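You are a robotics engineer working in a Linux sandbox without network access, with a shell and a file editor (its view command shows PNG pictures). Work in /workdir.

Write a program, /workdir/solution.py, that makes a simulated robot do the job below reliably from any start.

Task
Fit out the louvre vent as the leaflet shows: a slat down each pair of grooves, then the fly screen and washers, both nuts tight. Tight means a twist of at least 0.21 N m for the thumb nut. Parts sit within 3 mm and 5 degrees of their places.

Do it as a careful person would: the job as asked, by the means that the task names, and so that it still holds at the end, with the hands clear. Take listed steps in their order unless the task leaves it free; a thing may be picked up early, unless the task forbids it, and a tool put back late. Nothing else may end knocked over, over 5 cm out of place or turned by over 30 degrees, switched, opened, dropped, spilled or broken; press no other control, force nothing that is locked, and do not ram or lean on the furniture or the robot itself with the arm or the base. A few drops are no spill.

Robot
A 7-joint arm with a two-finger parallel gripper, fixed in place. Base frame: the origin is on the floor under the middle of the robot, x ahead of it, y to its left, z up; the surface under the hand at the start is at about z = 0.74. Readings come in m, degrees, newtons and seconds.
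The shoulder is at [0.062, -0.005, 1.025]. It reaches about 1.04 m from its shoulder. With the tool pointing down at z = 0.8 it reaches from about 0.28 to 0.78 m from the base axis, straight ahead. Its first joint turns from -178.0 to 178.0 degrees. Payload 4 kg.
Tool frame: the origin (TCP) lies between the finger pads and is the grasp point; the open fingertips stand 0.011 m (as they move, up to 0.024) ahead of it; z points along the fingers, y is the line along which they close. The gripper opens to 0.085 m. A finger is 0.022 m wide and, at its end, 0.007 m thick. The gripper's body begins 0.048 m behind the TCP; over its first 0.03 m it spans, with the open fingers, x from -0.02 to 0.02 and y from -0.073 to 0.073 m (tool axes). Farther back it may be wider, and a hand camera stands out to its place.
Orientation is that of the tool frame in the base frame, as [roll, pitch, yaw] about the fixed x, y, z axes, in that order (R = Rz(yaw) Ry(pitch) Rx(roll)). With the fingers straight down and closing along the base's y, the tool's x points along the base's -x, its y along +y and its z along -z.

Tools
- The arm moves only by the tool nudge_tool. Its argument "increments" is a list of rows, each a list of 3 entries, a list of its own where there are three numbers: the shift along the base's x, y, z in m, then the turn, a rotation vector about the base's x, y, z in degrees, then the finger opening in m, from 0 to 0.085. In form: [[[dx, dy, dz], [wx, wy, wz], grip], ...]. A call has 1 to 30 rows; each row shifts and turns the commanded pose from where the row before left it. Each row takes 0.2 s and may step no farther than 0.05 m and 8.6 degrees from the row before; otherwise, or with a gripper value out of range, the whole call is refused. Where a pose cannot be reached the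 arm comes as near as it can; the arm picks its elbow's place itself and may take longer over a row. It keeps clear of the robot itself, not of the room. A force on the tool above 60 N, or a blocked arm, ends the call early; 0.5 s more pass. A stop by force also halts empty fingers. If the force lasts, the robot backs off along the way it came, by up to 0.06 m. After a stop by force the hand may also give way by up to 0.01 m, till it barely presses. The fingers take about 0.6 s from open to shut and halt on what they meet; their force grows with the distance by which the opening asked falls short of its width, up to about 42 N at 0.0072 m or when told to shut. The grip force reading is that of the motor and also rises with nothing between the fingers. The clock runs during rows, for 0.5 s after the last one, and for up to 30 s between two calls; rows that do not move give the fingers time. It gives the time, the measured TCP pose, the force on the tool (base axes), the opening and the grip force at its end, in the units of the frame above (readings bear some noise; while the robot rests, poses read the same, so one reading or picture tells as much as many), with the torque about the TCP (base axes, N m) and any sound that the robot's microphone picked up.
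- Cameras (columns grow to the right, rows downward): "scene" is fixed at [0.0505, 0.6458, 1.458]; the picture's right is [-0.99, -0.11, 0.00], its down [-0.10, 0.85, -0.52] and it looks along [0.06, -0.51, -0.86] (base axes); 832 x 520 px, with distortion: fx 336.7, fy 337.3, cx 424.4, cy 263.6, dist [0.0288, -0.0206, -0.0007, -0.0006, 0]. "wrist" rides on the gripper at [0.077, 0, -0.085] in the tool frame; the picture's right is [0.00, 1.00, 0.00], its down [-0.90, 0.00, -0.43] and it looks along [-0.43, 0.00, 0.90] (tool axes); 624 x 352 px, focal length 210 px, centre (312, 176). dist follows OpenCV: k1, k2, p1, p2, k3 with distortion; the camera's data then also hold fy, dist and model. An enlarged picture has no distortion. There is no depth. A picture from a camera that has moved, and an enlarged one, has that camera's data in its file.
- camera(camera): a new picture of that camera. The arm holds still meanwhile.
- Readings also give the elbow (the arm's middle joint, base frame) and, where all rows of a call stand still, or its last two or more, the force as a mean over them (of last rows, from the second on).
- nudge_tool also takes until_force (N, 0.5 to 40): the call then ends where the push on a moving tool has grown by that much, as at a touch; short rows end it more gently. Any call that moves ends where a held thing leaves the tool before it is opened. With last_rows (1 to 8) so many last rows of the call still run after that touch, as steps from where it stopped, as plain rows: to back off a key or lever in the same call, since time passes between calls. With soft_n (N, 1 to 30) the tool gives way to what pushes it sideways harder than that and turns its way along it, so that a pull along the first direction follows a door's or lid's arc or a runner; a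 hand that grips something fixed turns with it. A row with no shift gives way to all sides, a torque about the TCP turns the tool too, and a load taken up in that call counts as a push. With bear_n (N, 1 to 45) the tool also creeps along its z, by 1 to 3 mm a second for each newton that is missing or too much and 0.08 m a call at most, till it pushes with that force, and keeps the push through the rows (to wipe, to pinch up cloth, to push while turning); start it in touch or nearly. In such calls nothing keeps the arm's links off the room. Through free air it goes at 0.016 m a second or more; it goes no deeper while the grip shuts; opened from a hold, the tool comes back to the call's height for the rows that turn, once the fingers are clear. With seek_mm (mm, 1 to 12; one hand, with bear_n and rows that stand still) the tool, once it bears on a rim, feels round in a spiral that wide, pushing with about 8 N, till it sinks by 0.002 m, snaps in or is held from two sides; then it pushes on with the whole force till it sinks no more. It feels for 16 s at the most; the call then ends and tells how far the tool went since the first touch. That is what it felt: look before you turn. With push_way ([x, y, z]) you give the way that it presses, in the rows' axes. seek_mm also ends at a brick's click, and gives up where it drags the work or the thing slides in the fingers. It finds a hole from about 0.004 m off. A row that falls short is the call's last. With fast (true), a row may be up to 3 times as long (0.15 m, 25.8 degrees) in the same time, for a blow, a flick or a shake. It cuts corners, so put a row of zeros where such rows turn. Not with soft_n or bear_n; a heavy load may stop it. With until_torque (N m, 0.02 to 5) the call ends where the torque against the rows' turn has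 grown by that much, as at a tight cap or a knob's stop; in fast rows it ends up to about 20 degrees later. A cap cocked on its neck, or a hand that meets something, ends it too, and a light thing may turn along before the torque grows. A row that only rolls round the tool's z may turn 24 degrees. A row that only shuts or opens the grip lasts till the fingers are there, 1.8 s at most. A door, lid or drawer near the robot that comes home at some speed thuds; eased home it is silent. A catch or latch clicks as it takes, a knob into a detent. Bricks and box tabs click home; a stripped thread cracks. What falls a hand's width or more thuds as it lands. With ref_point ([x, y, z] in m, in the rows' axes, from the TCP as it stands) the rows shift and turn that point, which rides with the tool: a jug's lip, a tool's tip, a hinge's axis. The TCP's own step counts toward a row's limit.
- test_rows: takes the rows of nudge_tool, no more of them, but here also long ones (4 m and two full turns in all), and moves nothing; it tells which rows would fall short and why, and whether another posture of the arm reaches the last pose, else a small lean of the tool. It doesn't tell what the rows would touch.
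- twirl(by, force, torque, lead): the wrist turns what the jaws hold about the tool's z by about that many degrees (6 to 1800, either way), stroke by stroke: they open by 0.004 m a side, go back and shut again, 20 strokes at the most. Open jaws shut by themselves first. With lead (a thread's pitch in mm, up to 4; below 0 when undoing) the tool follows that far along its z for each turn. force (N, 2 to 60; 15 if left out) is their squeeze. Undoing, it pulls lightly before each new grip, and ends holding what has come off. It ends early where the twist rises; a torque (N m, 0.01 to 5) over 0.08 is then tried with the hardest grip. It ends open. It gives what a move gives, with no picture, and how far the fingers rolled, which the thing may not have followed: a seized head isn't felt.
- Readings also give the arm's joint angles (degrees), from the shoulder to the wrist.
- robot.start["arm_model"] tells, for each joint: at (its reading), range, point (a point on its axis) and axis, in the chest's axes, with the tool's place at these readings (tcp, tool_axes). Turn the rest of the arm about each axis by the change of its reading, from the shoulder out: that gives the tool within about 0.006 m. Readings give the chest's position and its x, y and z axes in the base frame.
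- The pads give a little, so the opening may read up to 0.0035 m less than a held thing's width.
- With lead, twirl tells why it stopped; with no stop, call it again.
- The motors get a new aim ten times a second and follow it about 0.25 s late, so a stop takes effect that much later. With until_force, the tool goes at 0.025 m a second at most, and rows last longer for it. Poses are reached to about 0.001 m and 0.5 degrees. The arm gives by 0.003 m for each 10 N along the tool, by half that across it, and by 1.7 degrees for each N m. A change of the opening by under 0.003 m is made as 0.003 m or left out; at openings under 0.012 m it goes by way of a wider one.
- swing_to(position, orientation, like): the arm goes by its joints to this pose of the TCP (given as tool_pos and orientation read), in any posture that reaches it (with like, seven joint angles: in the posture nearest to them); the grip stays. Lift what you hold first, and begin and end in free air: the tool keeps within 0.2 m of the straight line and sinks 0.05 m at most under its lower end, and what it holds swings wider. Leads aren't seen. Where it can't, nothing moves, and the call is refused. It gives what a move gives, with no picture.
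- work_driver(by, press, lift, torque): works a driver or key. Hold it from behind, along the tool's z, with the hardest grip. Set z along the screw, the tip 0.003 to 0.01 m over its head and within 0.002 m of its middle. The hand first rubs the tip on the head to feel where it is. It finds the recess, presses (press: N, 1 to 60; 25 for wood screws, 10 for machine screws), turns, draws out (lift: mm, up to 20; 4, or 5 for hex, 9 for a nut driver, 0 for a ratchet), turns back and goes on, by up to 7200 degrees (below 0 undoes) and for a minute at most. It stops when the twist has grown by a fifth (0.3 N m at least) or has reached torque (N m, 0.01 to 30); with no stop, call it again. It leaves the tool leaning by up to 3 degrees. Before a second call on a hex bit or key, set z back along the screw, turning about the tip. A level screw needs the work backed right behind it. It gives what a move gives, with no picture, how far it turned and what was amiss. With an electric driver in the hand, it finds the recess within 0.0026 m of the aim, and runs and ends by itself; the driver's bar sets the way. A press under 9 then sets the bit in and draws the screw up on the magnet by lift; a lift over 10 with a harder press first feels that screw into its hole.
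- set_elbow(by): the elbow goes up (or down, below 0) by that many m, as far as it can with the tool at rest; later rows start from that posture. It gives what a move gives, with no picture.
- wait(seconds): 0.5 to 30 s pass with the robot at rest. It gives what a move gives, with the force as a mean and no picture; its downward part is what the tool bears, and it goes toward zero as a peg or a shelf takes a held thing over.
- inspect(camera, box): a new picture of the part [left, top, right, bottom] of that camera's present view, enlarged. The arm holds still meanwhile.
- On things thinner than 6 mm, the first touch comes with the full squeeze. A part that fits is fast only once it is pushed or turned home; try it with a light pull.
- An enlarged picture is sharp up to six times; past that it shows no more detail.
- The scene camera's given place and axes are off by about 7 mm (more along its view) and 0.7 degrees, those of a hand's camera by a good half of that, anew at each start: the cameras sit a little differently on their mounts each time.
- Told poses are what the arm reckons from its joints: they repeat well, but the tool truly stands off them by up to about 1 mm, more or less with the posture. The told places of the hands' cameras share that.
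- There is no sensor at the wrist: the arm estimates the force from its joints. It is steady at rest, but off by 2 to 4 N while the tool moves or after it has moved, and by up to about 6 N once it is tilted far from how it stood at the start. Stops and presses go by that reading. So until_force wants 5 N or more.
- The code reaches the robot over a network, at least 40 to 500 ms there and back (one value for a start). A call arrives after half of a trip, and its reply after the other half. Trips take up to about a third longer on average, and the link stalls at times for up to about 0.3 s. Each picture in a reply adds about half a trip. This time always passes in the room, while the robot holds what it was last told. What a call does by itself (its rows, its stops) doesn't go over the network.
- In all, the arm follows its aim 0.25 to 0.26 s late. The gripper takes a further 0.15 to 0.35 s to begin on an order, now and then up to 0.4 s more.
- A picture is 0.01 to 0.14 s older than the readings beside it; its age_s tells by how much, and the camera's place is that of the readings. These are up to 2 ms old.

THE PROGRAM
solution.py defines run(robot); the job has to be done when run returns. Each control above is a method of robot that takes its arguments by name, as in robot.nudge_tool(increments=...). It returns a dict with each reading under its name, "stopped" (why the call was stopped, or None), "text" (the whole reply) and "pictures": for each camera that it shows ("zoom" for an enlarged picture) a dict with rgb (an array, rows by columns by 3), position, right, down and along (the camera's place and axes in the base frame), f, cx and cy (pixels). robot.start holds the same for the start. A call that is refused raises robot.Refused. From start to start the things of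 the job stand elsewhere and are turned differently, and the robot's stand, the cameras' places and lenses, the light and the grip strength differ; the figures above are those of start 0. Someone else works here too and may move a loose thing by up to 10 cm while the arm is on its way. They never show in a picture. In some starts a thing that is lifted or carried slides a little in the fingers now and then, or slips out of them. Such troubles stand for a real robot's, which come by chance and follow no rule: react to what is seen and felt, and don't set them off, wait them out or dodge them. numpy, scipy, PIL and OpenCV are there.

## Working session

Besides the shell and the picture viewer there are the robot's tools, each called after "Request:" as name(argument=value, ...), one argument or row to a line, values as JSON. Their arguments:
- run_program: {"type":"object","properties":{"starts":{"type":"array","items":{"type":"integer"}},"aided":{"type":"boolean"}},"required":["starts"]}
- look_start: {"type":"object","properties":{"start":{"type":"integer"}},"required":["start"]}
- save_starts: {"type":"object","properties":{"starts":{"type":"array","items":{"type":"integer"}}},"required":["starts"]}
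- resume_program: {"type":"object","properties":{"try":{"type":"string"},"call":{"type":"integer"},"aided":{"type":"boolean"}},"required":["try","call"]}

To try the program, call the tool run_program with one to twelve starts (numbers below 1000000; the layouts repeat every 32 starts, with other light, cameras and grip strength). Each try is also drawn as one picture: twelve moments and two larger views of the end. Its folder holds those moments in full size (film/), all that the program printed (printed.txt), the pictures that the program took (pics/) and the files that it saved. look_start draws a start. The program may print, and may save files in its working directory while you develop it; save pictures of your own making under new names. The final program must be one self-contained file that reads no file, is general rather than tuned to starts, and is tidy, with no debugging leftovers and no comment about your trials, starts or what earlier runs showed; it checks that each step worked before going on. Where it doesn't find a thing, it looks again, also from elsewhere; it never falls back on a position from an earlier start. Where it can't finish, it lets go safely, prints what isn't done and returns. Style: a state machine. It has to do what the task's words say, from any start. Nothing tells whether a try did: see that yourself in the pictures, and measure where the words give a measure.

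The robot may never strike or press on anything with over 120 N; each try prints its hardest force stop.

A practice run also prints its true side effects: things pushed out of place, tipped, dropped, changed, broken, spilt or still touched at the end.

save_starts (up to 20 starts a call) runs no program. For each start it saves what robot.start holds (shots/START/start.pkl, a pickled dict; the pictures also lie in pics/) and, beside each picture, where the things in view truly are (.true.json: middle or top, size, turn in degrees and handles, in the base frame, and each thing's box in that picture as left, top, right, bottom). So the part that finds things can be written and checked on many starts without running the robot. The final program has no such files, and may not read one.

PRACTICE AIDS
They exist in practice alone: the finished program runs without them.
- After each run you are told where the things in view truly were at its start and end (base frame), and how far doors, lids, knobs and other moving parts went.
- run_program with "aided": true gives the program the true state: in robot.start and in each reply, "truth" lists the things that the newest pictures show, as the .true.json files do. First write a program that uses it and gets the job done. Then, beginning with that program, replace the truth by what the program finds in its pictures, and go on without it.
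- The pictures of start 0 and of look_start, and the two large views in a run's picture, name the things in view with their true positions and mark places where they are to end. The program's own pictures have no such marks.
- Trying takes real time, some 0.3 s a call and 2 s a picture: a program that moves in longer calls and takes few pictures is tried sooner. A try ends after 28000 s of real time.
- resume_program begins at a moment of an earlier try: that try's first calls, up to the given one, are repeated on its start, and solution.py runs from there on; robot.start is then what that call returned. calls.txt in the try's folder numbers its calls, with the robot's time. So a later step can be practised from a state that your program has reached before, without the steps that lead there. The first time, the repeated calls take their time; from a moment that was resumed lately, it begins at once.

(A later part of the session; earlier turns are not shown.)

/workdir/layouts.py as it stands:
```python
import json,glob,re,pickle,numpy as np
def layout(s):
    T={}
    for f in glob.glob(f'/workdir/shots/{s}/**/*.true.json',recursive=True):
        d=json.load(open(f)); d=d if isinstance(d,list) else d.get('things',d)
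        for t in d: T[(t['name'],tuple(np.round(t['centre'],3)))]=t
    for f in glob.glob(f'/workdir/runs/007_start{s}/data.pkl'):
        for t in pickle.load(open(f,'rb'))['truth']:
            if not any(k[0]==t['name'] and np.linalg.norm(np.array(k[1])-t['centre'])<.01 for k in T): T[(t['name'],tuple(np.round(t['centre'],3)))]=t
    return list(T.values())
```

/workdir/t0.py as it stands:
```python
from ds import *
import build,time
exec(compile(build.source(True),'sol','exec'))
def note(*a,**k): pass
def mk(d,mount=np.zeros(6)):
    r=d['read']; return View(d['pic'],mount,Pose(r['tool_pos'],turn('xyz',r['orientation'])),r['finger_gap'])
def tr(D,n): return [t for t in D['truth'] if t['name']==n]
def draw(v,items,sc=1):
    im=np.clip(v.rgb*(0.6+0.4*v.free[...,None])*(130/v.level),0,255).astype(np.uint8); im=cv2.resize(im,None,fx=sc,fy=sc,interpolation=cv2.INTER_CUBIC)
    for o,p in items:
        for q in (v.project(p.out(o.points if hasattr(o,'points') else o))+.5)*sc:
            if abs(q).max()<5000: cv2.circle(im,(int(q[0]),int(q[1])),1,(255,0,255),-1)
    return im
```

```bash
cd /workdir && cat src/20_see.py src/25_things.py src/30_bench.py src/35_slats.py
```

```text
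# ---------------------------------------------------------------- seeing

BRIGHT = (0.6, 0.3, 0.1)
DARK = (-0.2, -0.3, -0.5)
RED = (1.0, -0.9, 0.0)
GREEN = (-0.5, 1.0, -0.3)
YELLOW = (0.9, 0.4, -0.7)
ANY = (0.0, 0.0, 0.0)


class View:
    """A picture of the wrist camera, with what it takes to measure in it."""

    def __init__(self, picture, mount, gap, blur=0.7):
        axes = np.transpose([picture["right"], picture["down"], picture["along"]])
        self.told = Pose(picture["position"], Rotation.from_matrix(axes).as_matrix())
        self.camera = self.told.adjusted(mount)
        self.tool = self.told * CAMERA.inverse()
        self.f = picture["f"]
        self.centre = np.array([picture["cx"], picture["cy"]]) - 0.5
        self.rgb = cv2.GaussianBlur(np.asarray(picture["rgb"], np.float32), (0, 0), blur)
        self.size = np.array(self.rgb.shape[1::-1])
        self.free = np.zeros(self.rgb.shape[:2], np.float32)
        self.free[3:-3, 3:-3] = 1
        for box in finger_boxes(gap):
            self.cover(self.tool.out(corners(box, 0.002)))
        self.level = 20 + float(np.median(self.rgb[self.free > 0])) if self.free.any() else 100.0

    def silhouette(self, points):
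        """A mask of the pixels that a convex thing takes up."""
        outline = np.round(4 * np.clip(self.project(points), -7000, 7000)).astype(np.int32)
        return cv2.fillConvexPoly(np.zeros(self.free.shape, np.uint8), cv2.convexHull(outline), 1, shift=2)

    def cover(self, points):
        """Marks what lies behind a convex thing as not seen."""
        self.free[self.silhouette(points) > 0] = 0

    def project(self, points, camera=None):
        seen = (camera or self.camera).into(points)
        return self.f * seen[..., :2] / np.maximum(seen[..., 2:], 0.005) + self.centre

    def depth(self, points):
        return self.camera.into(points)[..., 2]

    def colours(self, points):
        """The colour at each point, and whether the point is in sight."""
        pixels = self.project(points)
        return sample(self.rgb, pixels), (sample(self.free, pixels) > 0.99) & (self.depth(points) > 0.02)


def redness(rgb):
    return np.log(rgb + 8) @ np.float32([1, -2, 1])


def sample(image, pixels):
    """An image's values at any array of (column, row) places."""
    flat = np.clip(pixels, -9, 9000).astype(np.float32).reshape(-1, pixels.shape[-2], 2)
    values = cv2.remap(image, flat, None, cv2.INTER_LINEAR)
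    return values.reshape(pixels.shape[:-1] + image.shape[2:])


class Outline:
    """Points on a thing's edges. Each has the way along its edge (the thing lies to the left),
    the colour by which the thing stands out there, and the side face that drops (or rises) from it."""

    def __init__(self, points, ways, colour, drop=(0, 0, 0)):
        self.points = np.array(points, float)
        self.ways, self.colour, self.drop = (np.broadcast_to(np.array(a, float), self.points.shape)
                                             for a in (ways, colour, drop))

    def __add__(self, other):
        return Outline(*(np.vstack([getattr(self, a), getattr(other, a)])
                         for a in ("points", "ways", "colour", "drop")))

    @staticmethod
    def line(a, b, colour, drop=0.0, step=0.004, margin=0.003):
        a, b = (np.r_[p, 0.0][:3] for p in (a, b))
        length = np.linalg.norm(b - a)
        spots = np.linspace(margin, length - margin, max(2, round(length / step)))
        return Outline(a + np.outer(spots, unit(b - a)), unit(b - a), colour, (0, 0, -drop))

    @staticmethod
    def rectangle(half, colour, drop=0.0, centre=(0, 0), hole=False):
        ring = np.array([[-1, -1], [1, -1], [1, 1], [-1, 1]]) * half + centre
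        ring = ring[::-1] if hole else ring
        sides = [Outline.line(ring[i - 1], ring[i], colour, drop) for i in range(4)]
        return sum(sides[1:], sides[0])

    @staticmethod
    def circle(radius, colour, drop=0.0, centre=(0, 0, 0), hole=False, sides=48):
        """A circle, or with few sides a polygon that has a side square to the x axis."""
        angles = np.radians(np.arange(48) * 7.5 + 3.75 * (sides < 48))
        facing = np.round(angles * sides / (2 * np.pi)) * 2 * np.pi / sides
        out, normal = (np.c_[np.cos(a), np.sin(a), 0 * a] for a in (angles, facing))
        out *= radius * np.cos(np.pi / sides) / np.cos(angles - facing)[:, None]
        return Outline(out + centre, np.cross(UP, normal) * (-1 if hole else 1), colour, (0, 0, -drop))


def plan_grid(centre, height, half, cell):
    steps = cell * np.arange(-int(half / cell), int(half / cell) + 1)
    x, y = np.meshgrid(centre[0] + steps, centre[1] + steps)
    return np.dstack([x, y, np.full_like(x, height)])


def search(views, outline, centre, reach, yaws=(0,), cell=0.004, count=1):
    """The best places for an outline that lies level, at the height of `centre` and within reach
    of it: (score up to 1, pose), best first."""
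    rim = int(np.linalg.norm(outline.points, axis=1).max() / cell) + 2
    plane = plan_grid(centre, centre[2], reach + rim * cell, cell)
    slopes, seen = np.zeros((2,) + plane.shape[:2], np.float32), np.zeros(plane.shape[:2], np.float32)
    for view in views:
        rgb, visible = view.colours(plane)
        shade = cv2.GaussianBlur(rgb @ np.float32(outline.colour[0]) / view.level, (0, 0), 0.8)
        slope = np.array(np.gradient(shade)[::-1])
        visible = cv2.erode(visible.astype(np.float32), np.ones((5, 5)))
        slopes += visible * slope / (np.hypot(*slope) + 0.03)
        seen += visible
    layers = [*(slopes / np.maximum(seen, 1)), (seen == 0).astype(np.float32)]
    best, best_yaw = np.zeros(seen.shape), np.zeros(seen.shape)
    for yaw in yaws:
        spots = np.round(outline.points @ turn("z", yaw).T / cell).astype(int) + rim
        weights = (np.cross(UP, outline.ways) @ turn("z", yaw).T + UP) / len(spots)
        sums = []
        for layer, weight in zip(layers, weights.T):
            kernel = np.zeros((2 * rim + 1,) * 2, np.float32)
            np.add.at(kernel, (spots[:, 1], spots[:, 0]), weight)
            sums.append(cv2.filter2D(layer, -1, kernel, borderType=cv2.BORDER_CONSTANT))
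        score = (sums[0] + sums[1]) / np.sqrt(np.maximum(1 - sums[2], 0.4))
        best_yaw[score > best] = yaw
        best = np.maximum(best, score)
    best[np.linalg.norm(plane - centre, axis=2) > reach] = 0
    peaks = np.flatnonzero((best == cv2.dilate(best, np.ones((7, 7)))) & (best > 0.1))
    peaks = peaks[np.argsort(-best.flat[peaks])][:count]
    return [(best.flat[i], Pose.flat(*plane.reshape(-1, 3)[i], best_yaw.flat[i])) for i in peaks]


def find_edges(view, camera, outline, pose, reach):
    """Looks across each point of an outline for its edge, up to `reach` mm or a few pixels away.
    Gives the points in sight, those with an edge, the edges' pixels and the ways across them."""
    points = pose.out(outline.points)
    pixels = view.project(points, camera)
    along = unit(view.project(points + 1e-4 * outline.ways @ pose.R.T, camera) - pixels + 1e-12)
    inward = np.c_[along[:, 1], -along[:, 0]]
    flank = np.sum((pixels - view.project(points + outline.drop @ pose.R.T, camera)) * inward, 1)
    depth = camera.into(points)[:, 2]
    radius = np.clip(reach * 1e-3 * view.f / np.maximum(depth, 0.05), 2.5, 60)[:, None]
    offsets = np.arange(-np.ceil(radius.max()) - 4, np.ceil(radius.max()) + 4.1, 0.5)
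    lines = pixels[:, None] + offsets[:, None] * inward[:, None]
    clear = sample(view.free, lines) > 0.99
    rgb = sum(sample(view.rgb, lines + side * along[:, None]) for side in (-1.2, 0, 1.2))
    change = np.gradient(rgb, axis=1) * (4 / 3 / view.level)
    rise = np.einsum("nkc,nc->nk", change, outline.colour)
    either = (flank > 4) | ~outline.colour.any(1)       # a lit side face may outshine the top
    rise[either] = 0.6 * np.linalg.norm(change[either], axis=2)
    trend = np.minimum(np.roll(rise, 6, 1), np.roll(rise, -6, 1))
    rise = (rise - np.maximum(trend, 0)) * clear
    peak = np.argmax(rise * np.exp(-(offsets / radius) ** 2) * (abs(offsets) <= radius), 1)
    strength = rise[np.arange(len(rise)), peak]
    weight = np.clip(rise - 0.5 * strength[:, None], 0, None) * (abs(offsets - offsets[peak, None]) <= 2)
    offset = (weight @ offsets) / (weight.sum(1) + 1e-9)
    distinct = np.where(outline.drop[:, 2] > 0, flank < -4, (flank < 0.4) | (flank > 4))
    in_sight = distinct & (depth > 0.02) & clear[:, abs(offsets) <= 3].all(1)
    return in_sight, in_sight & (strength > 0.03), pixels + offset[:, None] * inward, inward


class Fit:
    """An outline laid onto pictures. `loose` tells how far the pose may be off (mm, degrees, in
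    its own axes). With `mount`, the camera's seat on the hand is fitted too, starting from that.
    `support` is the share of the points in sight that found their edge, `count` their number."""

    MOUNT_LOOSE = np.array([4.0, 4.0, 4.0, 0.5, 0.5, 0.5])

    def __init__(self, views, outline, pose, loose, reach, mount=None):
        loose = np.r_[loose, self.MOUNT_LOOSE * (mount is not None)]
        free = np.flatnonzero(loose)
        x = np.r_[np.zeros(6), np.zeros(6) if mount is None else mount]

        def cameras(x):
            return [view.camera if mount is None else view.told.adjusted(x[6:]) for view in views]

        def misses(x):
            points = pose.adjusted(x).out(outline.points)
            return np.concatenate([np.sum((view.project(points, camera) - edge) * inward, 1)[found]
                                   for view, camera, (_, found, edge, inward) in zip(views, cameras(x), edges)])

        scale = max(view.f / max(view.depth(pose.p), 0.1) for view in views) * 1e-3
        for span in reach * np.array([1, 0.7, 0.45, 0.25, 0.12, 0.06]):
            edges = [find_edges(view, camera, outline, pose.adjusted(x), span)
                     for view, camera in zip(views, cameras(x))]
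            for _ in range(4):
                miss = misses(x)
                slope = np.array([misses(x + 0.01 * np.eye(12)[i]) - miss for i in free]).T * 100 * loose[free]
                weight = 1 / (1 + (miss / max(0.4, span * scale / 4)) ** 2)
                known = slope.T @ (slope * weight[:, None]) + np.eye(len(free))
                x[free] -= loose[free] * np.linalg.solve(known, slope.T @ (weight * miss) + x[free] / loose[free])
        self.pose, self.mount = pose.adjusted(x), x[6:]
        self.count = int(np.sum(abs(misses(x)) < max(1.0, 0.25 * scale)))
        self.support = self.count / max(1, sum(in_sight.sum() for in_sight, *_ in edges))
        self.doubt = np.zeros(12)
        self.doubt[free] = loose[free] * np.sqrt(np.diag(np.linalg.inv(known)))
        note("fit", x[:6], "sup", self.support, self.count, "doubt", self.doubt[:6], fit=(views, outline, self.pose))  #dev


def best_fit(views, outline, poses, loose, reach):
    """The fit that finds most edges, of those begun at several poses."""
    return max((Fit(views, outline, pose, loose, reach) for pose in poses), key=lambda fit: fit.count)
# ---------------------------------------------------------------- the things' outlines

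def vent_outline():
    """The top face: its rim, its opening and the grooves' mouths."""
    u, v = VENT_INNER
    edges = [((u, v), (u, -v)), ((-u, -v), (-u, v))]
    left = []
    for start, end in zip(GROOVE_U + 0.0073, np.r_[GROOVE_U[1:] - 0.0073, u]):
        left += [((start - 0.008, GROOVE_END), (start, GROOVE_END)), ((start, GROOVE_END), (start, v)),
                 ((start, v), (end, v))]
    edges += left + [((b[0], -b[1]), (a[0], -a[1])) for a, b in left]
    return sum((Outline.line(a, b, BRIGHT, VENT_HEIGHT) for a, b in edges),
               Outline.rectangle(VENT_OUTER, BRIGHT, VENT_HEIGHT))


def screen_outline():
    outline = Outline.rectangle((SCREEN_HALF,) * 2, GREEN, SCREEN_THICK)
    for side in (1, -1):
        outline += Outline.rectangle((0.107, 0.0475), GREEN, SCREEN_THICK, (0, side * 0.0555), hole=True)
    return outline


def slat_outline(drop=0.0):
    """The slat's upper edge face; x runs along the slat and z up its width."""
    x, y = SLAT_HALF, SLAT_THICK / 2
    outline = Outline.line((-x, -y), (x, -y), RED, drop) + Outline.line((x, y), (-x, y), RED, drop)
    for side in (1, -1):
        outline += Outline.line((side * x, -side * y), (side * x, side * y), RED, drop, 0.0006, 0.0015)
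    return outline


def leaflet_outline():
    """The leaflet's lower edge, along y, and the foot of its sides."""
    rise = 0.10 * np.array([np.sin(np.radians(LEAFLET_LEAN)), 0, np.cos(np.radians(LEAFLET_LEAN))])
    left, right = np.array([0, LEAFLET_HALF, 0]), np.array([0, -LEAFLET_HALF, 0])
    return (Outline.line(left, right, BRIGHT) + Outline.line(right, right + rise, BRIGHT)
            + Outline.line(left + rise, left, BRIGHT))


VENT, SCREEN, SLAT, LEAFLET = vent_outline(), screen_outline(), slat_outline(), leaflet_outline()
SLAT_ASLANT = slat_outline(SLAT_WIDE)          # for views that also show its faces
SLAT_BROW = Outline.line((0.09, SLAT_THICK / 2), (-0.09, SLAT_THICK / 2), RED)     # shows against the dark when seated
STUD_TIP = Outline.circle(0.002, ANY)
LEVEL = (10, 10, 0, 0, 0, 4)                   # a thing that lies level may be off in plan only
VENT_RIM = Outline.rectangle(VENT_OUTER, BRIGHT, VENT_HEIGHT)
SCREEN_HOLES = (Outline.circle(0.00375, BRIGHT, centre=(0, STUD_V[0], 0), hole=True)
                + Outline.circle(0.00375, BRIGHT, centre=(0, STUD_V[1], 0), hole=True))


class Ring:
    """A kind of part that goes onto a stud. Its pose is that of the middle of its top face."""

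    def __init__(self, name, radius, sides, hole, head, height, colour, squeeze, rest):
        self.name, self.radius, self.height = name, radius, height
        self.head = head                       # the height of the part that is gripped
        self.pitch = 360 / sides               # it looks the same when turned by this
        self.squeeze = squeeze                 # the opening asked of the jaws
        self.rest = rest                       # its top over the vent, when it has been set on the stud
        self.opening = 2 * radius + 0.014
        self.disc = Outline.circle(radius - 0.0002, colour)
        self.outline = (Outline.circle(radius, ANY, head, sides=sides) + Outline.circle(hole, ANY, hole=True)
                        + Outline.circle(radius, ANY, -head, (0, 0, -head), sides=sides))
        self.box = np.array([[-radius, -radius, -height], [radius, radius, 0]])
        self.body = np.vstack([self.disc.points, self.disc.points - head * UP, [[0, 0, 0]]])

    def turns(self, pose):
        """The poses from which a fit finds how the sides stand."""
        return [pose * Pose.flat(0, 0, 0, yaw) for yaw in (0, -10, 10)[:1 + 2 * (self.pitch > 10)]]


WASHER = Ring("washer", 0.011, 48, 0.0035, 0.008, 0.008, DARK, squeeze=0.018, rest=0.016)
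NUT = Ring("nut", 0.015, 12, 0.0033, 0.011, 0.016, YELLOW, squeeze=0.0, rest=0.038)
NUT_HOME = 0.032                               # the nut's top over the vent, when run down
NUT_TORQUE = 0.3
# ---------------------------------------------------------------- what stands on the bench

def grid(low, high, step=0.006):
    """Points that fill a box."""
    axes = [np.linspace(a, b, 1 + int(np.ceil((b - a) / step))) for a, b in zip(low, high)]
    return np.stack(np.meshgrid(*axes), -1).reshape(-1, 3)


def vent_body():
    (u, v), (inner_u, inner_v) = VENT_OUTER, VENT_INNER
    top = grid((-u, -v, 0), (u, v, 0))
    rim = Outline.rectangle(VENT_OUTER, ANY).points
    return np.vstack([top[(abs(top[:, 0]) > inner_u) | (abs(top[:, 1]) > inner_v)],
                      Outline.rectangle(VENT_INNER, ANY).points, rim - 0.02 * UP, rim - 0.04 * UP]
                     + [grid((-0.003, v - 0.003, 0), (0.003, v + 0.003, STUD_HEIGHT)) for v in STUD_V])


def rack_body():
    """From the table under its middle, with x along the slats."""
    x, y = RACK_HALF
    rail = grid((RAIL_SPAN[0], -y, RACK_FLOOR), (RAIL_SPAN[1], y, RAIL_HEIGHT), 0.01)
    return np.vstack([grid((-x, -y, RACK_FLOOR), (x, y, RACK_FLOOR), 0.009), rail, rail * [-1, 1, 1]])


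VENT_BODY, RACK_BODY = vent_body(), rack_body()
VENT_BOX = np.array([[-VENT_OUTER[0], -VENT_OUTER[1], -VENT_HEIGHT], [*VENT_OUTER, 0]])
SLAT_BOX = np.array([[-SLAT_HALF, -SLAT_THICK / 2, -SLAT_WIDE], [SLAT_HALF, SLAT_THICK / 2, 0]])
SLAT_BODY, SLAT_CORNERS = grid(*SLAT_BOX), corners(SLAT_BOX)
SLAT_FACE = Pose([0, SLAT_THICK / 2, -SLAT_WIDE / 2], turn("x", -90))      # the middle of a face, z out of it
SLAT_FACE_BOX = np.array([[-SLAT_HALF, -SLAT_WIDE / 2, -SLAT_THICK], [SLAT_HALF, SLAT_WIDE / 2, 0]])
SCREEN_BOX = np.array([[-SCREEN_HALF, -SCREEN_HALF, -SCREEN_THICK], [SCREEN_HALF, SCREEN_HALF, 0]])
SCREEN_BARS = [np.array([[x0, y0, -SCREEN_THICK], [x1, y1, 0.0]]) for x0, y0, x1, y1 in [
    (-0.125, -0.125, 0.125, -0.103), (-0.125, 0.103, 0.125, 0.125), (-0.125, -0.008, 0.125, 0.008),
    (-0.125, -0.125, -0.107, 0.125), (0.107, -0.125, 0.125, 0.125)]]
HANDLE_BOX = np.array([[-HANDLE_HALF[0], -HANDLE_HALF[1], 0], [*HANDLE_HALF, HANDLE_HEIGHT]])
SCREEN_BODY = np.vstack([grid(SCREEN_BOX[0] * [1, 1, 0], SCREEN_BOX[1], 0.012), grid(*HANDLE_BOX)])
LEAFLET_BODY = grid((0, -LEAFLET_HALF, 0), (0, LEAFLET_HALF, LEAFLET_LENGTH), 0.012) @ turn("y", LEAFLET_LEAN).T


class Bench:
    """The things found so far, as points that the hand keeps clear of."""

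    def __init__(self, shoulder):
        self.table = TABLE_Z
        ring = Outline.circle(0.05, ANY).points[::3] + shoulder
        self.bodies = {"robot": np.vstack([ring + z * UP for z in np.arange(-0.28, 0.06, 0.02)])}

    def put(self, name, pose, body):
        self.bodies[name] = pose.out(body)

    def remove(self, prefix):
        self.bodies = {name: body for name, body in self.bodies.items() if not name.startswith(prefix)}

    def named(self, prefix):
        return [body for name, body in self.bodies.items() if name.startswith(prefix)]

    def points(self, *ignored):
        return np.vstack([body for name, body in self.bodies.items() if name not in ignored])

    def clearance(self, pose, boxes, points, table=True):
        """How far boxes that ride with a pose stay from the points and, if asked, the table."""
        local = pose.into(points).astype(np.float32)
        local = local[((local > boxes.min((0, 1)) - 0.05) & (local < boxes.max((0, 1)) + 0.05)).all(1)]
        middle, half = boxes.mean(1), (boxes[:, 1] - boxes[:, 0]) / 2
        outside = np.maximum(abs(local[:, None] - middle.astype(np.float32)) - half.astype(np.float32), 0)
        nearest = np.sqrt(np.min(np.einsum("nbk,nbk->nb", outside, outside), initial=0.05 ** 2))
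        lowest = np.min(pose.out(middle)[:, 2] - half @ abs(pose.R[2]))
        return min(nearest, lowest - self.table) if table else nearest
# ---------------------------------------------------------------- finding slats

def racked_slats(views, middle):
    """The slats that stand upright in the rack, whose upper edges are at the height of `middle`."""
    slats = []
    for _, pose in search(views, SLAT, middle, 0.2, np.arange(-90, 90, 1.5), 0.002, count=40):
        if all(abs(slat.into(pose.p)[1]) > 0.02 for slat in slats):
            fit = Fit(views, SLAT_ASLANT, pose, (10, 10, 3, 0, 2, 4), 2.5)
            ends = fit.pose.out([[SLAT_HALF, 0, 0], [-SLAT_HALF, 0, 0]])
            if fit.support > 0.75 and fit.doubt[0] < 2 and abs(ends[:, 2] - middle[2]).max() < 0.0025:
                slat = Pose.flat(*fit.pose.p[:2], middle[2], fit.pose.yaw)
                if RedPatches(views).shares(slat, SLAT_BOX * [1, 1, 0.5])[1] < 0.2:
                    slats.append(slat)
                    note('racked', fit.pose.p, ends[:, 2], fit.support, fit.doubt[:6])  #dev
    return slats


class RedPatches:
    """The red in some views that no known slat accounts for. A pixel counts up to 1 if it is such red,
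    down to -1 if it is not red, and 0 if it tells nothing."""

    def __init__(self, views, known=(), vent=None):
        self.views, self.maps = views, []
        for view in views:
            red = redness(view.rgb)
            votes = np.clip((red - np.median(red) - 0.19) / 0.08, -1, 1) * view.free
            for points in known:
                np.minimum(votes, 0, out=votes, where=cv2.dilate(view.silhouette(points), np.ones((3, 3))) > 0)
            if vent:                           # it may hide part of a slat
                np.maximum(votes, -0.3, out=votes, where=view.silhouette(vent.out(corners(VENT_BOX))) > 0)
            self.maps.append(votes)

    def densest(self, centre, reach):
        """Where most of the red is, at the height of `centre`, and about how many slats' worth."""
        plane = plan_grid(centre, centre[2], reach, 0.005)
        seen = sum(view.colours(plane)[1] for view in self.views)
        red = sum(sample(np.maximum(votes, 0), view.project(plane)) * view.colours(plane)[1]
                  for view, votes in zip(self.views, self.maps))
        near = cv2.GaussianBlur(np.float32((red / np.maximum(seen, 1)) ** 2), (0, 0), 12)
        return plane.reshape(-1, 3)[near.argmax()], near.max() / 0.3

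    def shares(self, slat, box=SLAT_BOX):
        """How much of a slat's silhouettes is such red, and how much is not red at all."""
        votes = np.concatenate([votes[view.silhouette(slat.out(corners(box))) > 0]
                                for view, votes in zip(self.views, self.maps)] + [[0]])
        return np.mean(votes > 0.5), np.mean(votes < -0.5)

    def stray_slat(self, near, table):
        """A slat in any pose near a place, whose silhouettes cover most of the red; or None."""

        def pose(x):
            return Pose(x[:3], turn("ZYX", x[3:])) * Pose(SLAT_WIDE / 2 * UP)

        def cost(x):
            points = pose(x).out(SLAT_CORNERS)
            masks = [view.silhouette(points) for view in self.views]
            return (1e6 * max(0.0, table - points[:, 2].min())
                    - sum(cv2.mean(votes, mask)[0] * cv2.countNonZero(mask) for votes, mask in zip(self.maps, masks)))

        bounds = [(near[0] - 0.08, near[0] + 0.08), (near[1] - 0.08, near[1] + 0.08), (table, table + 0.09),
                  (-120, 120), (-40, 40), (-120, 120)]
        best = min((differential_evolution(cost, bounds, popsize=8, maxiter=80, tol=0.002, recombination=0.9,
                                           seed=seed, polish=False) for seed in range(4)), key=lambda found: found.fun)
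        red, other = self.shares(pose(best.x))
        note("stray", best.x, best.fun, red, other)  #dev
        return pose(best.x) if red > 0.15 and other < 0.15 else None
```

```bash
cd /workdir && cat shim.py build.py lg.py held.py t26.py; ls; ls tries 2>/dev/null | tail -20
```

```text
# ---- development logging
import pickle, time, traceback, sys
_L={'f':None,'t':0,'n':0,'views':0,'rec':None}
def _s(a):
    if isinstance(a,np.ndarray): return '['+' '.join(_s(x) for x in a)+']'
    if isinstance(a,(list,tuple)): return '('+' '.join(_s(x) for x in a)+')'
    if isinstance(a,(float,np.floating)): return '%.4f'%a if abs(a)<1 and _L.get('fine') else '%.2f'%a
    return str(a)
def note(*a,view=None,fit=None):
    if _L['f'] is None: return
    if view is not None: view.n=_L['n']; return
    _L['fine']=a[0] not in('fit',)
    if fit is not None:
        a=a+('views',[v.n for v in fit[0]][-4:],sys._getframe(2).f_code.co_name)
        o=fit[1]; pickle.dump(dict(kind='fit',n=_L['n'],views=[(v.n,v.camera.p,v.camera.R,np.packbits(v.free>0)) for v in fit[0]],outline=(o.points,o.ways,o.colour,o.drop),pose=(fit[2].p,fit[2].R),text=' '.join(map(_s,a))),_L['rec'])
    _L['f'].write('%d %.0fs '%(_L['n'],_L['t'])+' '.join(map(_s,a))+'\n'); _L['f'].flush()
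class _Spy:
    def __init__(s,r): s._r=r; s.start=r.start; s.Refused=r.Refused; s._keep('start',{},r.start)
    def _keep(s,name,kw,rep):
        d={k:v for k,v in rep.items() if k!='pictures'}
        d['pictures']={c:dict(p,rgb=cv2.imencode('.png',np.asarray(p['rgb']))[1]) for c,p in (rep.get('pictures') or {}).items()}
        _L['t']=rep.get('time_s',_L['t'])
        pickle.dump(dict(kind='call',n=_L['n'],name=name,kw=kw,reply=d),_L['rec']); _L['rec'].flush()
        if rep.get('stopped'): note('  stop:',name,rep['stopped'][:150])
    def __getattr__(s,name):
        def call(**kw):
            _L['n']+=1
            try: rep=getattr(s._r,name)(**kw)
            except s._r.Refused as e:
                _L['n']-=1; note('  REFUSED',name,str(e)[:150]); pickle.dump(dict(kind='refused',n=_L['n'],name=name,kw=kw,text=str(e)),_L['rec']); raise
            s._keep(name,kw,rep); return rep
        return call
_run=run
def run(robot):
    _L['f']=open('log.txt','w'); _L['rec']=open('rec.pkl','wb'); t=time.time()
    try: _run(_Spy(robot))
    except Exception: tb=traceback.format_exc(); note('CRASH',tb); print(tb[-300:])
    note('END real',time.time()-t,'cpu',time.process_time())
    _L['f'].close(); _L['rec'].close()
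def dev_hook(job,state,trouble):
    if 'slipped' in str(trouble):
        arm=job.arm; p=arm.pose.p.copy(); note('DROP at',p,'lifted',p-job.taken_at.p,job.fitting.__name__)
        if _L.get('stop_on_drop',False): return None
    return state
_picked=Job.picked_up
def _picked_up(job,fitting,lift):
    state=_picked(job,fitting,lift); _L['lifts']=_L.get('lifts',0)+1
    d=_L.get('drop',{}).get(_L['lifts'])
    if d:
        arm=job.arm; A=job.rack.R if fitting.__name__.endswith('slat') else job.vent.R
        for sh,sp in d: arm.step(A@np.array(sh)*(np.sign(A[:,1]@job.vent.R[:,0]) if A is job.rack.R else 1)**np.array([1,1,0]),A@np.array(sp)*(np.sign(A[:,1]@job.vent.R[:,0]) if A is job.rack.R else 1)**np.array([1,1,0]))
        arm.release(0.05); raise Setback('slipped (test)')
    return state
Job.picked_up=_picked_up
_choose=Job.choose_step
def choose_step(job):
    if job.seated>=_L.get('stop_at',99): return None
    return _choose(job)
Job.choose_step=choose_step
import glob,sys,re
def source(dev=False,upto='99'):
    t='\n\n'.join(open(f).read() for f in sorted(glob.glob('/workdir/src/*.py')) if f.split('/')[-1][:2]<=upto)
    if not dev: t=''.join(l for l in t.splitlines(True) if not l.rstrip().endswith('#dev'))
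    return t
if __name__=='__main__':
    dev=len(sys.argv)>1
    t=source(dev)
    if dev: t+='\n\n'+open('/workdir/shim.py').read()+''.join('\n'+a for a in sys.argv[2:])+'\n'
    compile(t,'solution.py','exec'); open('/workdir/solution.py','w').write(t); print(len(t.splitlines()),'lines')
import sys,re
for tag in sys.argv[1].split(','):
    a=int(sys.argv[2]) if len(sys.argv)>2 else 0; b=int(sys.argv[3]) if len(sys.argv)>3 else 1e9
    print('==',tag); out=[]
    for l in open(f'/workdir/runs/{tag}/log.txt'):
        m=re.match(r'(\d+) (\d+)s +(.*)',l)
        if not m: print(l.rstrip()); continue
        n=int(m[1]); s=m[3]
        if not a<=n<=b or re.match(r'fit|travel|groove shade|racked|STATE (choose_step|step_done)|mount|ring (nut|washer)',s): continue
        s=re.sub(r'stop: (\w+) stopped in row (\d+): the force on the tool changed.*',r'[stop r\2]',s)
        s=re.sub(r'(\d+\.\d\d)\d+(?=[\] )]|$)',lambda m:m[0] if m[0].startswith('0.') and re.search('at|stray|scoop|plan',s[:8]) else m[1],s)
        out.append(('\n%d %ss '%(n,m[2])+s[6:]) if s.startswith('STATE') else s[:110])
    print(' | '.join(out))
import sys
from rec import *
def held(tag,a,b,name='louvre slat'):
    R=load(tag); C=calls(R); pose=None
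    for n in range(0,b+1):
        if n not in C: continue
        r=C[n]['reply']
        if r.get('tool_pos'): pose=Pose(r['tool_pos'],turn('xyz',r['orientation'])); last=r
        if n<a: continue
        T=[t for t in r.get('truth',[]) if t['name']==name]
        s=''
        if T:
            t=min(T,key=lambda t:np.linalg.norm(np.array(t['centre'])-pose.p))
            s='%s in tool %s yaw %s tilt %s z %s'%(t['centre'],np.round(pose.into(t['centre'])*1e3,1),t.get('yaw'),t.get('tilt'),t.get('foot_top_z'))
        kw=C[n]['kw']; inc=kw.get('increments')
        d=np.round(np.sum([i[0] for i in inc],0)*1e3,1) if inc else ''
        print(n,C[n]['name'][:6],d,s,*((r['contact_force'],r['finger_gap'],r['grip_force']) if r.get('tool_pos') else ()),'STOP' if r.get('stopped') else '')
if __name__=='__main__': held(sys.argv[1],int(sys.argv[2]),int(sys.argv[3]),*sys.argv[4:])
from t13 import *
for s in [0,1,5,6,7,8,9,10,14,18,20,26,27,28,29,31]:
    S=setup(s)
    if not S: continue
    arm,b,vent,slats,rack=S; o=[]
    for gr in (0,2,5):
        r=[]
        for tilt in (None,12,0):
            best=None
            for lean in range(20,61,5):
                for side in (-1,1):
                    g=slat_grip(lean,0,.019); way=[p*g for p in way_into_groove(vent,gr,side)]
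                    if tilt is not None:
                        way+=[vent*Pose([GROOVE_U[gr]+.017,0,h],turn('y',-t)@turn('z',90*side))*Pose(SLAT_WIDE*UP)*g for h,t in((.03,24),(.03,tilt),(0,tilt))]
                    sl=arm.kin.posture(*way)[1]
                    if sl>6 and best is None: best='%d%s'%(lean,'+' if side>0 else '')
            r.append(best or '--')
        o.append('/'.join(r))
    print(s,vent.p[:2],*o,sep='  ')
build.py
collect.py
ds.py
ed.py
geo0.py
held.py
k0_-0.5.npy
k0_0.npy
kin0.py
kin1.py
lay.py
layouts.py
lg.py
lib0.py
m1.py
m2.py
m3.py
m_scene0.png
m_scene1.png
m_scene2.png
m_scene3.png
m_wrist0.png
m_wrist1.png
m_wrist2.png
m_wrist3.png
mont.py
mounts.pkl
pics
rec.py
replay.py
runs
shim.py
shots
slides.py
solution.py
src
src_011
src_014
start0
stops.py
summ.py
t0.py
t1.py
t10.py
t11.py
t12.py
t13.py
t14.py
t15.py
t16.py
t17.py
t18.py
t19.py
t2.py
t20.py
t21.py
t22.py
t23.py
t24.py
t25.py
t26.py
t3.py
t4.py
t5.py
t6.py
t7.py
t8.py
t9.py
v1.png
v2.png
v3.png
```

```bash
cd /workdir && ls runs | tail -8 && python lg.py 015_start8 | cut -c1-700 | head -70
```

```text
014_start20
014_start21
014_start4
014_start5
014_start6
014_start8
015_start5
015_start8
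== 015_start8

0 0s survey | 
3 5s calibrate | 
26 53s find_slats | slats 6 0 | 
41 97s choose_slat | plan 0 slat loose 5 (20 0.0000 0.0160 0 0.0260 33.32 80.52) | 
41 97s take_slat | 
59 126s carry_slat | slat shift -0.1540 | 
64 135s insert_slat | enter 0.00 0.00 at 2.59 rise -0.22 [-1.40 2.20 0.50] | enter 0.00 0.03 at 30.76 rise -0.22 [-0.90 2.40 -0.70] | 
80 154s check_slat | height 0 -0.19 | 
88 175s choose_slat | plan 1 slat loose 3 (20 0.0000 0.0220 0 0.0360 37.81 84.66) | 
88 175s take_slat | 
109 212s carry_slat | slat shift -1.71 | 
114 221s square_slat | [stop r13] | press True [0.24 0.90 2.16] [-1.50 2.10 2.70] | [stop r5] | press True [0.04 1.58 1.21] [-1.90 2.40 2.70] | [stop r4] | press True [-0.23 1.66 1.15] [-1.50 2.50 4.00] | squared [-1.67 1.48 -1.03] [-3.42 0.02 4.28] | 
120 232s insert_slat | enter 0.00 0.00 at 1.40 rise 0.47 [-1.60 3.10 5.40] | 
132 243s square_slat | press False [-1.28 2.10 -1.97] [-6.50 1.60 9.60] | [stop r6] | press True [-1.01 5.50 -5.14] [-1.00 1.80 2.00] | [stop r5] | press True [-1.40 7.08 -6.23] [-0.90 2.80 2.20] | press False [-1.98 10.60 -29.61] [2.70 2.40 7.80] | SETBACK the slat does not come to rest on the vent | 
137 255s recover | 
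139 258s find_vent | 
146 274s carry_slat | slat shift -0.2563 | 
152 291s insert_slat | enter -0.70 0.00 at 3.38 rise -0.31 [-1.10 2.70 0.70] | enter -0.70 0.03 at 36.60 rise -0.32 [-0.90 1.30 -1.30] | 
168 310s check_slat | height 1 -0.27 | 
176 332s find_slats | slats 4 0 | 
187 359s choose_slat | plan 2 slat loose 0 (20 0.0000 0.0220 0 0.0360 43.37 87.39) | 
187 359s take_slat | 
201 384s carry_slat | slat shift 0.0958 | 
206 392s insert_slat | enter 0.00 0.00 at 1.72 rise -0.05 [-2.50 2.50 3.20] | enter 0.00 0.03 at 35.79 rise None [-1.00 -0.50 5.10] | 
220 409s square_slat | press False [0.23 -0.19 -5.49] [-0.40 1.80 -0.90] | press False [-5.23 0.17 -25.75] [-4.00 11.00 6.40] | [stop r11] | press True [-4.65 1.82 -39.82] [-1.40 2.50 -0.30] | [stop r5] | press True [-4.65 3.30 -41.07] [-1.30 2.10 0.60] | SETBACK the slat does not come to rest on the vent | 
225 421s recover | 
227 424s find_vent | 
234 441s carry_slat | slat shift None | 
241 459s square_slat | press False [0.32 -0.16 -4.96] [-1.10 2.80 -0.90] | press False [-5.13 -1.11 -27.24] [-0.80 8.00 1.00] | [stop r10] | press True [-4.86 0.78 -39.41] [-0.30 4.00 0.50] | [stop r5] | press True [-4.68 1.59 -40.42] [-1.30 3.00 0.80] | SETBACK the slat does not come to rest on the vent | 
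246 473s recover | 
248 476s find_vent | 
255 493s carry_slat | slat shift None | 
262 511s square_slat | press False [-0.02 0.74 -5.83] [-1.60 2.20 -0.80] | press False [-4.95 1.35 -29.21] [-1.60 7.90 1.40] | [stop r11] | press True [-4.69 3.33 -41.07] [-1.70 2.50 1.00] | [stop r5] | press True [-4.79 5.26 -42.89] [-1.30 2.20 2.30] | SETBACK the slat does not come to rest on the vent | 
267 526s recover | 
269 529s find_vent | 
276 545s carry_slat | slat shift None | 
283 564s square_slat | press False [-0.40 -0.66 -5.56] [-1.50 1.70 1.20] | press False [-5.34 -0.21 -27.46] [-1.50 7.60 -0.50] | [stop r9] | press True [-4.69 0.92 -37.02] [-3.50 2.80 0.60] | [stop r5] | press True [-4.59 2.53 -38.70] [-1.30 1.40 3.50] | SETBACK the slat does not come to rest on the vent | 
288 578s recover | 
290 580s find_vent | 
297 597s carry_slat | slat shift None | 
304 616s square_slat | press False [0.13 1.26 -6.05] [-1.50 2.00 -0.90] | press False [-4.92 1.18 -29.55] [-1.00 8.00 1.40] | [stop r9] | press True [-4.54 2.80 -38.24] [-1.30 2.50 1.70] | [stop r5] | press True [-4.63 4.33 -39.63] [0.60 2.70 2.90] | SETBACK the slat does not come to rest on the vent | 
309 630s recover | 
311 633s find_vent | 
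318 650s carry_slat | slat shift None | 
325 668s square_slat | SETBACK the slat does not enter its grooves | 
325 668s recover | 
327 671s find_vent | 
333 686s carry_slat | slat shift None | 
340 705s square_slat | press False [0.30 -0.17 -5.29] [-0.60 2.20 -0.90] | press False [-4.34 0.03 -27.16] [-2.30 7.30 1.00] | [stop r9] | press True [-4.35 1.11 -37.17] [-1.10 0.80 -0.40] | [stop r5] | press True [-4.25 2.51 -38.58] [-1.10 1.50 1.50] | SETBACK the slat does not come to rest on the vent | 
345 719s recover | 
347 722s find_vent | 
354 738s carry_slat | slat shift None | 
361 757s square_slat | press False [-0.42 -0.61 -5.98] [-1.20 2.40 -0.30] | press False [-4.17 -0.39 -28.34] [-2.00 6.40 0.70] | [stop r8] | press True [-4.07 0.96 -36.72] [-1.30 1.60 2.10] | [stop r5] | press True [-4.26 2.40 -38.06] [-1.00 1.80 3.40] | SETBACK the slat does not come to rest on the vent | 
366 770s recover | 
368 773s find_vent | 
375 790s carry_slat | slat shift None | 
382 808s square_slat | press False [-2.57 0.90 -4.89] [-2.40 8.50 4.20] | [stop r13] | press True [-5.76 3.42 -20.89] [-0.10 1.40 0.60] | [stop r11] | press True [-6.70 5.75 -30.90] [-1.70 3.10 3.70] | [stop r5] | press True [-6.58 5.44 -30.59] [-1.10 2.20 1.30] | squared [-0.00 5.12 -3.58] [13.69 -0.03 -21.62] | 
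389 824s insert_slat | enter 0.00 0.00 at -0.44 rise None [-3.50 0.80 6.60] | 
398 833s square_slat | [stop r13] | press True [0.74 3.71 -2.11] [-2.60 1.40 1.10] | [stop r6] | press True [0.67 5.18 -3.74] [0.00 0.00 3.00] | [stop r4] | press True [0.43 5.81 -3.51] [-1.00 0.80 1.40] | squared [0.00 5.79 -4.05] [13.04 -0.44 -21.27] | 
404 844s insert_slat | enter 0.00 0.00 at -0.27 rise None [-3.70 1.60 8.60] | 
416 855s square_slat | [stop r13] | press True [0.54 2.09 -0.92] [-0.10 2.20 0.80] | [stop r5] | press True [0.40 1.75 -0.78] [-0.50 0.60 4.20] | squared [-0.00 1.31 -0.91] [12.47 0.36 -21.32] | 
421 863s insert_slat | enter 0.00 0.00 at 0.43 rise None [-3.20 1.10 7.60] | 
433 875s square_slat | SETBACK the slat does not enter its grooves | 
433 875s give_up | [stop r7] | END real 716.93 cpu 51.83
```

```bash
cd /workdir && cat t25.py; cat rec.py | head -60; cat t13.py; cat ed.py
```

```text
from rec import *
import re
for tag in sys.argv[1:]:
    R=load(tag); C=calls(R); o=[]
    for l in open(folder(tag)+'/log.txt'):
        m=re.match(r'(\d+) \d+s enter (\S+) (0.00\d+) at (\S+) rise (\S+)',l)
        if not m: continue
        n=int(m[1])-1; a,b=C[n-1]['reply'],C[n]['reply']
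        if not a.get('tool_pos'): continue
        A,B=(Pose(r['tool_pos'],turn('xyz',r['orientation'])) for r in (a,b))
        inc=np.array([i[1] for i in C[n]['kw']['increments']]).sum(0)
        d=(rotvec(B.R@A.R.T)-inc)@A.R[:,1]; dm=(np.array(b['moment'])-a['moment'])@A.R[:,1]
        o.append((round(float(m[4]),1),'%d at %.1f tilt %+.2f mom %+.2f rise %s F %.0f%s'%(n,float(m[4]),d,dm,m[5][:5],b['contact_force'][2]-a['contact_force'][2],' STOP'*bool(b['stopped']))))
    print(tag); print(' | '.join(t for _,t in sorted(o)))
"""helpers to read a run's record"""
import pickle,glob,sys,cv2,numpy as np
import build
G={}
exec(build.source(False),G); globals().update({k:v for k,v in G.items() if not k.startswith('__')})
def folder(tag):
    return '/workdir/runs/'+tag
def load(tag):
    out=[]; f=open(folder(tag)+'/rec.pkl','rb')
    while True:
        try: out.append(pickle.load(f))
        except EOFError: break
    return out
def pic(c):
    ps=c['reply']['pictures']
    p=ps.get('zoom') or ps.get('wrist') or ps.get('scene')
    return dict(p,rgb=cv2.imdecode(p['rgb'],1)) if p else None
def calls(R): return {r['n']:r for r in R if r['kind']=='call'}
def sheet(ims,cols,out,sc=1.0):
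    ims=[cv2.resize(i,None,fx=sc,fy=sc,interpolation=cv2.INTER_AREA if sc<1 else cv2.INTER_CUBIC) for i in ims]
    h=max(i.shape[0] for i in ims); w=max(i.shape[1] for i in ims); rows=-(-len(ims)//cols)
    S=np.zeros((rows*h,cols*w,3),np.uint8)
    for k,i in enumerate(ims): S[k//cols*h:k//cols*h+i.shape[0],k%cols*w:k%cols*w+i.shape[1]]=i
    cv2.imwrite(out,S[...,::-1])
def overlay(R,n,fits=True,last=True):
    c=calls(R)[n]; p=pic(c); im=p['rgb'].copy()
    if fits:
        F=[r for r in R if r['kind']=='fit' and any(v[0]==n for v in r['views'])]
        for r in (F[-1:] if last else F):
            v=[v for v in r['views'] if v[0]==n][-1]
            pts=Pose(*r['pose']).out(r['outline'][0]); s=Pose(v[1],v[2]).into(pts)
            px=p['f']*s[:,:2]/np.maximum(s[:,2:],0.005)+[p['cx']-0.5,p['cy']-0.5]
            free=np.unpackbits(v[3])[:im.shape[0]*im.shape[1]].reshape(im.shape[:2])
            for x,y in px:
                if 0<=x<im.shape[1]-1 and 0<=y<im.shape[0]-1: im[int(round(y)),int(round(x))]=(0,255,255) if free[int(y),int(x)] else (255,0,255)
    cv2.putText(im,str(n),(5,18),0,0.6,(255,255,0),2)
    return im
if __name__=='__main__':
    a=sys.argv[1:]; R=load(a[0]); opts=[x for x in a[1:] if x.startswith('-')]; ns=[int(x) for x in a[1:] if not x.startswith('-')]
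    ims=[overlay(R,n,'-raw' not in opts,'-all' not in opts) for n in ns]
    sheet(ims,1 if len(ims)==1 else 2 if len(ims)<=6 else 3,'/workdir/v1.png',2 if len(ims)==1 else 1.2 if len(ims)<=6 else 0.9)
from t0 import *
import sys,time
from layouts import layout
class R:
    def __init__(s,st): s.start=st
def setup(s):
    L=layout(s); g=lambda n:[t for t in L if t['name']==n]
    if not g('louvre frame') or len(g('louvre slat'))<6: return None
    arm=Arm(R(pickle.load(open(f'shots/{s}/start.pkl','rb')))); b=arm.bench
    F=g('louvre frame')[0]; vent=Pose.flat(*F['centre'][:2],.795,F['yaw']+90); b.put('vent',vent,VENT_BODY)
    if g('leaflet'): T=g('leaflet')[0]; lf=Pose.flat(*T['centre'][:2],.74,T['yaw']+90)*Pose([-.094,0,0])
    else: lf=vent*Pose([.2,0,-.055])
    b.put('leaflet',lf,LEAFLET_BODY)
    slats={f's{i}':Pose.flat(*t['centre'][:2],.802,t['yaw']) for i,t in enumerate(sorted(g('louvre slat'),key=lambda t:t['centre'][0]))}
    for n,p in slats.items(): b.put(n,p,SLAT_BODY)
    rack=Pose.flat(*np.mean([p.p[:2] for p in slats.values()],0),.74,p.yaw); b.put('rack',rack,RACK_BODY)
    return arm,b,vent,slats,rack
fmt=lambda P:'%+d l%d o%d b%d c%d d%d'%(P.side,P.dev[0],P.dev[1]*1e3,P.dev[2]*1e3,P.dev[3],round(P.dev[4]*1e3)) if P else 'NONE'
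if __name__=='__main__':
  for s in map(int,sys.argv[1:]):
    S=setup(s)
    if not S: continue
    arm,b,vent,slats,rack=S; o=[]; o2=[]; t0=time.time()
    for gr in range(6):
        lay=laid_out(vent,90)*SLAT_FACE.inverse(); b.put('x',lay,SLAT_BODY); o2.append(fmt(plan_slat(arm,vent,gr,{'x':lay}))); b.remove('x')
        P=plan_slat(arm,vent,gr,slats); o.append(fmt(P))
        if P: slats.pop(P.name); b.remove(P.name)
        b.put(f'seated {gr}',in_groove(vent,gr,1,SLAT_SEATED),SLAT_BODY)
    print(s,vent.p[:2],*o,round(time.time()-t0),sep='|',flush=True); print('    scoop',*o2,sep='|')
def sub(p,*pairs):
    p='/workdir/src/'+p; t=open(p).read()
    for a,b in pairs:
        assert t.count(a)==1,(p,a,t.count(a))
        t=t.replace(a,b)
    open(p,'w').write(t)
def between(p,a,b,new):
    p='/workdir/src/'+p; t=open(p).read(); i=t.index(a); j=t.index(b,i) if b else len(t); open(p,'w').write(t[:i]+new+t[j:])
```

```bash
cd /workdir && cat slides.py t14.py | head -70; grep -n "slat_end\|slat shift" runs/015_start8/log.txt | head -20; python rec.py 015_start8 58 64 108 114 -raw
```

```text
import sys
from rec import *
def slides(tag):
    R=load(tag); C=calls(R); prev=None; t0=0
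    for n in sorted(C):
        r=C[n]['reply']
        if not r.get('tool_pos'): continue
        pose=Pose(r['tool_pos'],turn('xyz',r['orientation']))
        if r['grip_force']<8 or r['finger_gap']<0.003: prev=None; continue
        T=[t for t in r.get('truth',[]) if t['name'] in('louvre slat','fly screen','rubber washer','thumb nut')]
        if not T: continue
        t=min(T,key=lambda t:np.linalg.norm(np.array(t['centre'])-pose.p)); c=pose.into(t['centre'])*1e3
        if np.linalg.norm(c)>90: continue
        if prev is None: t0=r['time_s']; print('grip',n,t['name'],np.round(c,1),'gap',r['finger_gap'],'F',r['grip_force'])
        elif np.linalg.norm(c-prev)>2.2: print('   ',n,C[n]['name'],'+%.0fs'%(r['time_s']-t0),'moved',np.round(c-prev,1),'world',np.round(pose.R@(c-prev),1),t.get('yaw'),t.get('tilt'),t.get('foot_top_z'))
        prev=c
if __name__=='__main__':
    for t in sys.argv[1:]: print(t); slides(t)
from rec import *
import re
def mount_of(tag):
    for l in open(folder(tag)+'/log.txt'):
        if ' mount ' in l: return np.array(re.search(r'mount \[(.*?)\]',l).group(1).split(),float)
def getview(C,n,mount):
    k=n
    while not C[k]['reply'].get('tool_pos'): k-=1
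    return View(pic(C[n]),mount,C[k]['reply']['finger_gap'])
def polygon(radius,sides,colour,drop=0.0,height=0.0):
    ring=[radius*along_bearing(a)+height*UP for a in (np.arange(sides)+0.5)*360/sides]
    L=[Outline.line(ring[i-1],ring[i],colour,drop,0.0015,0.001) for i in range(sides)]
    return sum(L[1:],L[0])
if __name__=='__main__':
  for tag in ['012_start3','012_start6','012_start2']:
    R=load(tag); C=calls(R); m=mount_of(tag)
    F=[r for r in R if r['kind']=='fit' and 'take_ring' in r['text'] and np.abs(r['outline'][0]).max()>0.014]
    for g in (F[:3],F[3:6]):
        V=[getview(C,r['n'],m) for r in g]; p0=Pose(*g[-1]['pose'])
        for Rr,rr in [(0.0149,0.0032),(0.015,0.0032),(0.015,0.0033),(0.015,0.0034),(0.0151,0.0033)]:
            o=polygon(Rr,12,ANY,0.016)+polygon(Rr,12,ANY,-0.016,-0.016)+Outline.circle(rr,ANY,hole=True,count=32)
            out=[]
            for v in V:
                f=best_fit([v],o,[p0*Pose.flat(0,0,0,a) for a in (0,10,20)],(3,3,3,0,3,10),2)
                out.append('%s t%.1f y%.1f s%.2f/%d'%(np.round(p0.into(f.pose.p)*1e3,2),rotvec(p0.R.T@f.pose.R)[1],f.pose.yaw%30,f.support,f.count))
            print(tag,g[0]['n'],Rr,rr,*out)
60:64 135s slat shift -0.1540
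87:114 221s slat shift -1.71
121:152 291s slat shift -0.2563
169:206 392s slat shift 0.0958
200:241 459s slat shift None
223:262 511s slat shift None
246:283 564s slat shift None
269:304 616s slat shift None
292:325 668s slat shift None
309:340 705s slat shift None
332:361 757s slat shift None
355:382 808s slat shift None
```

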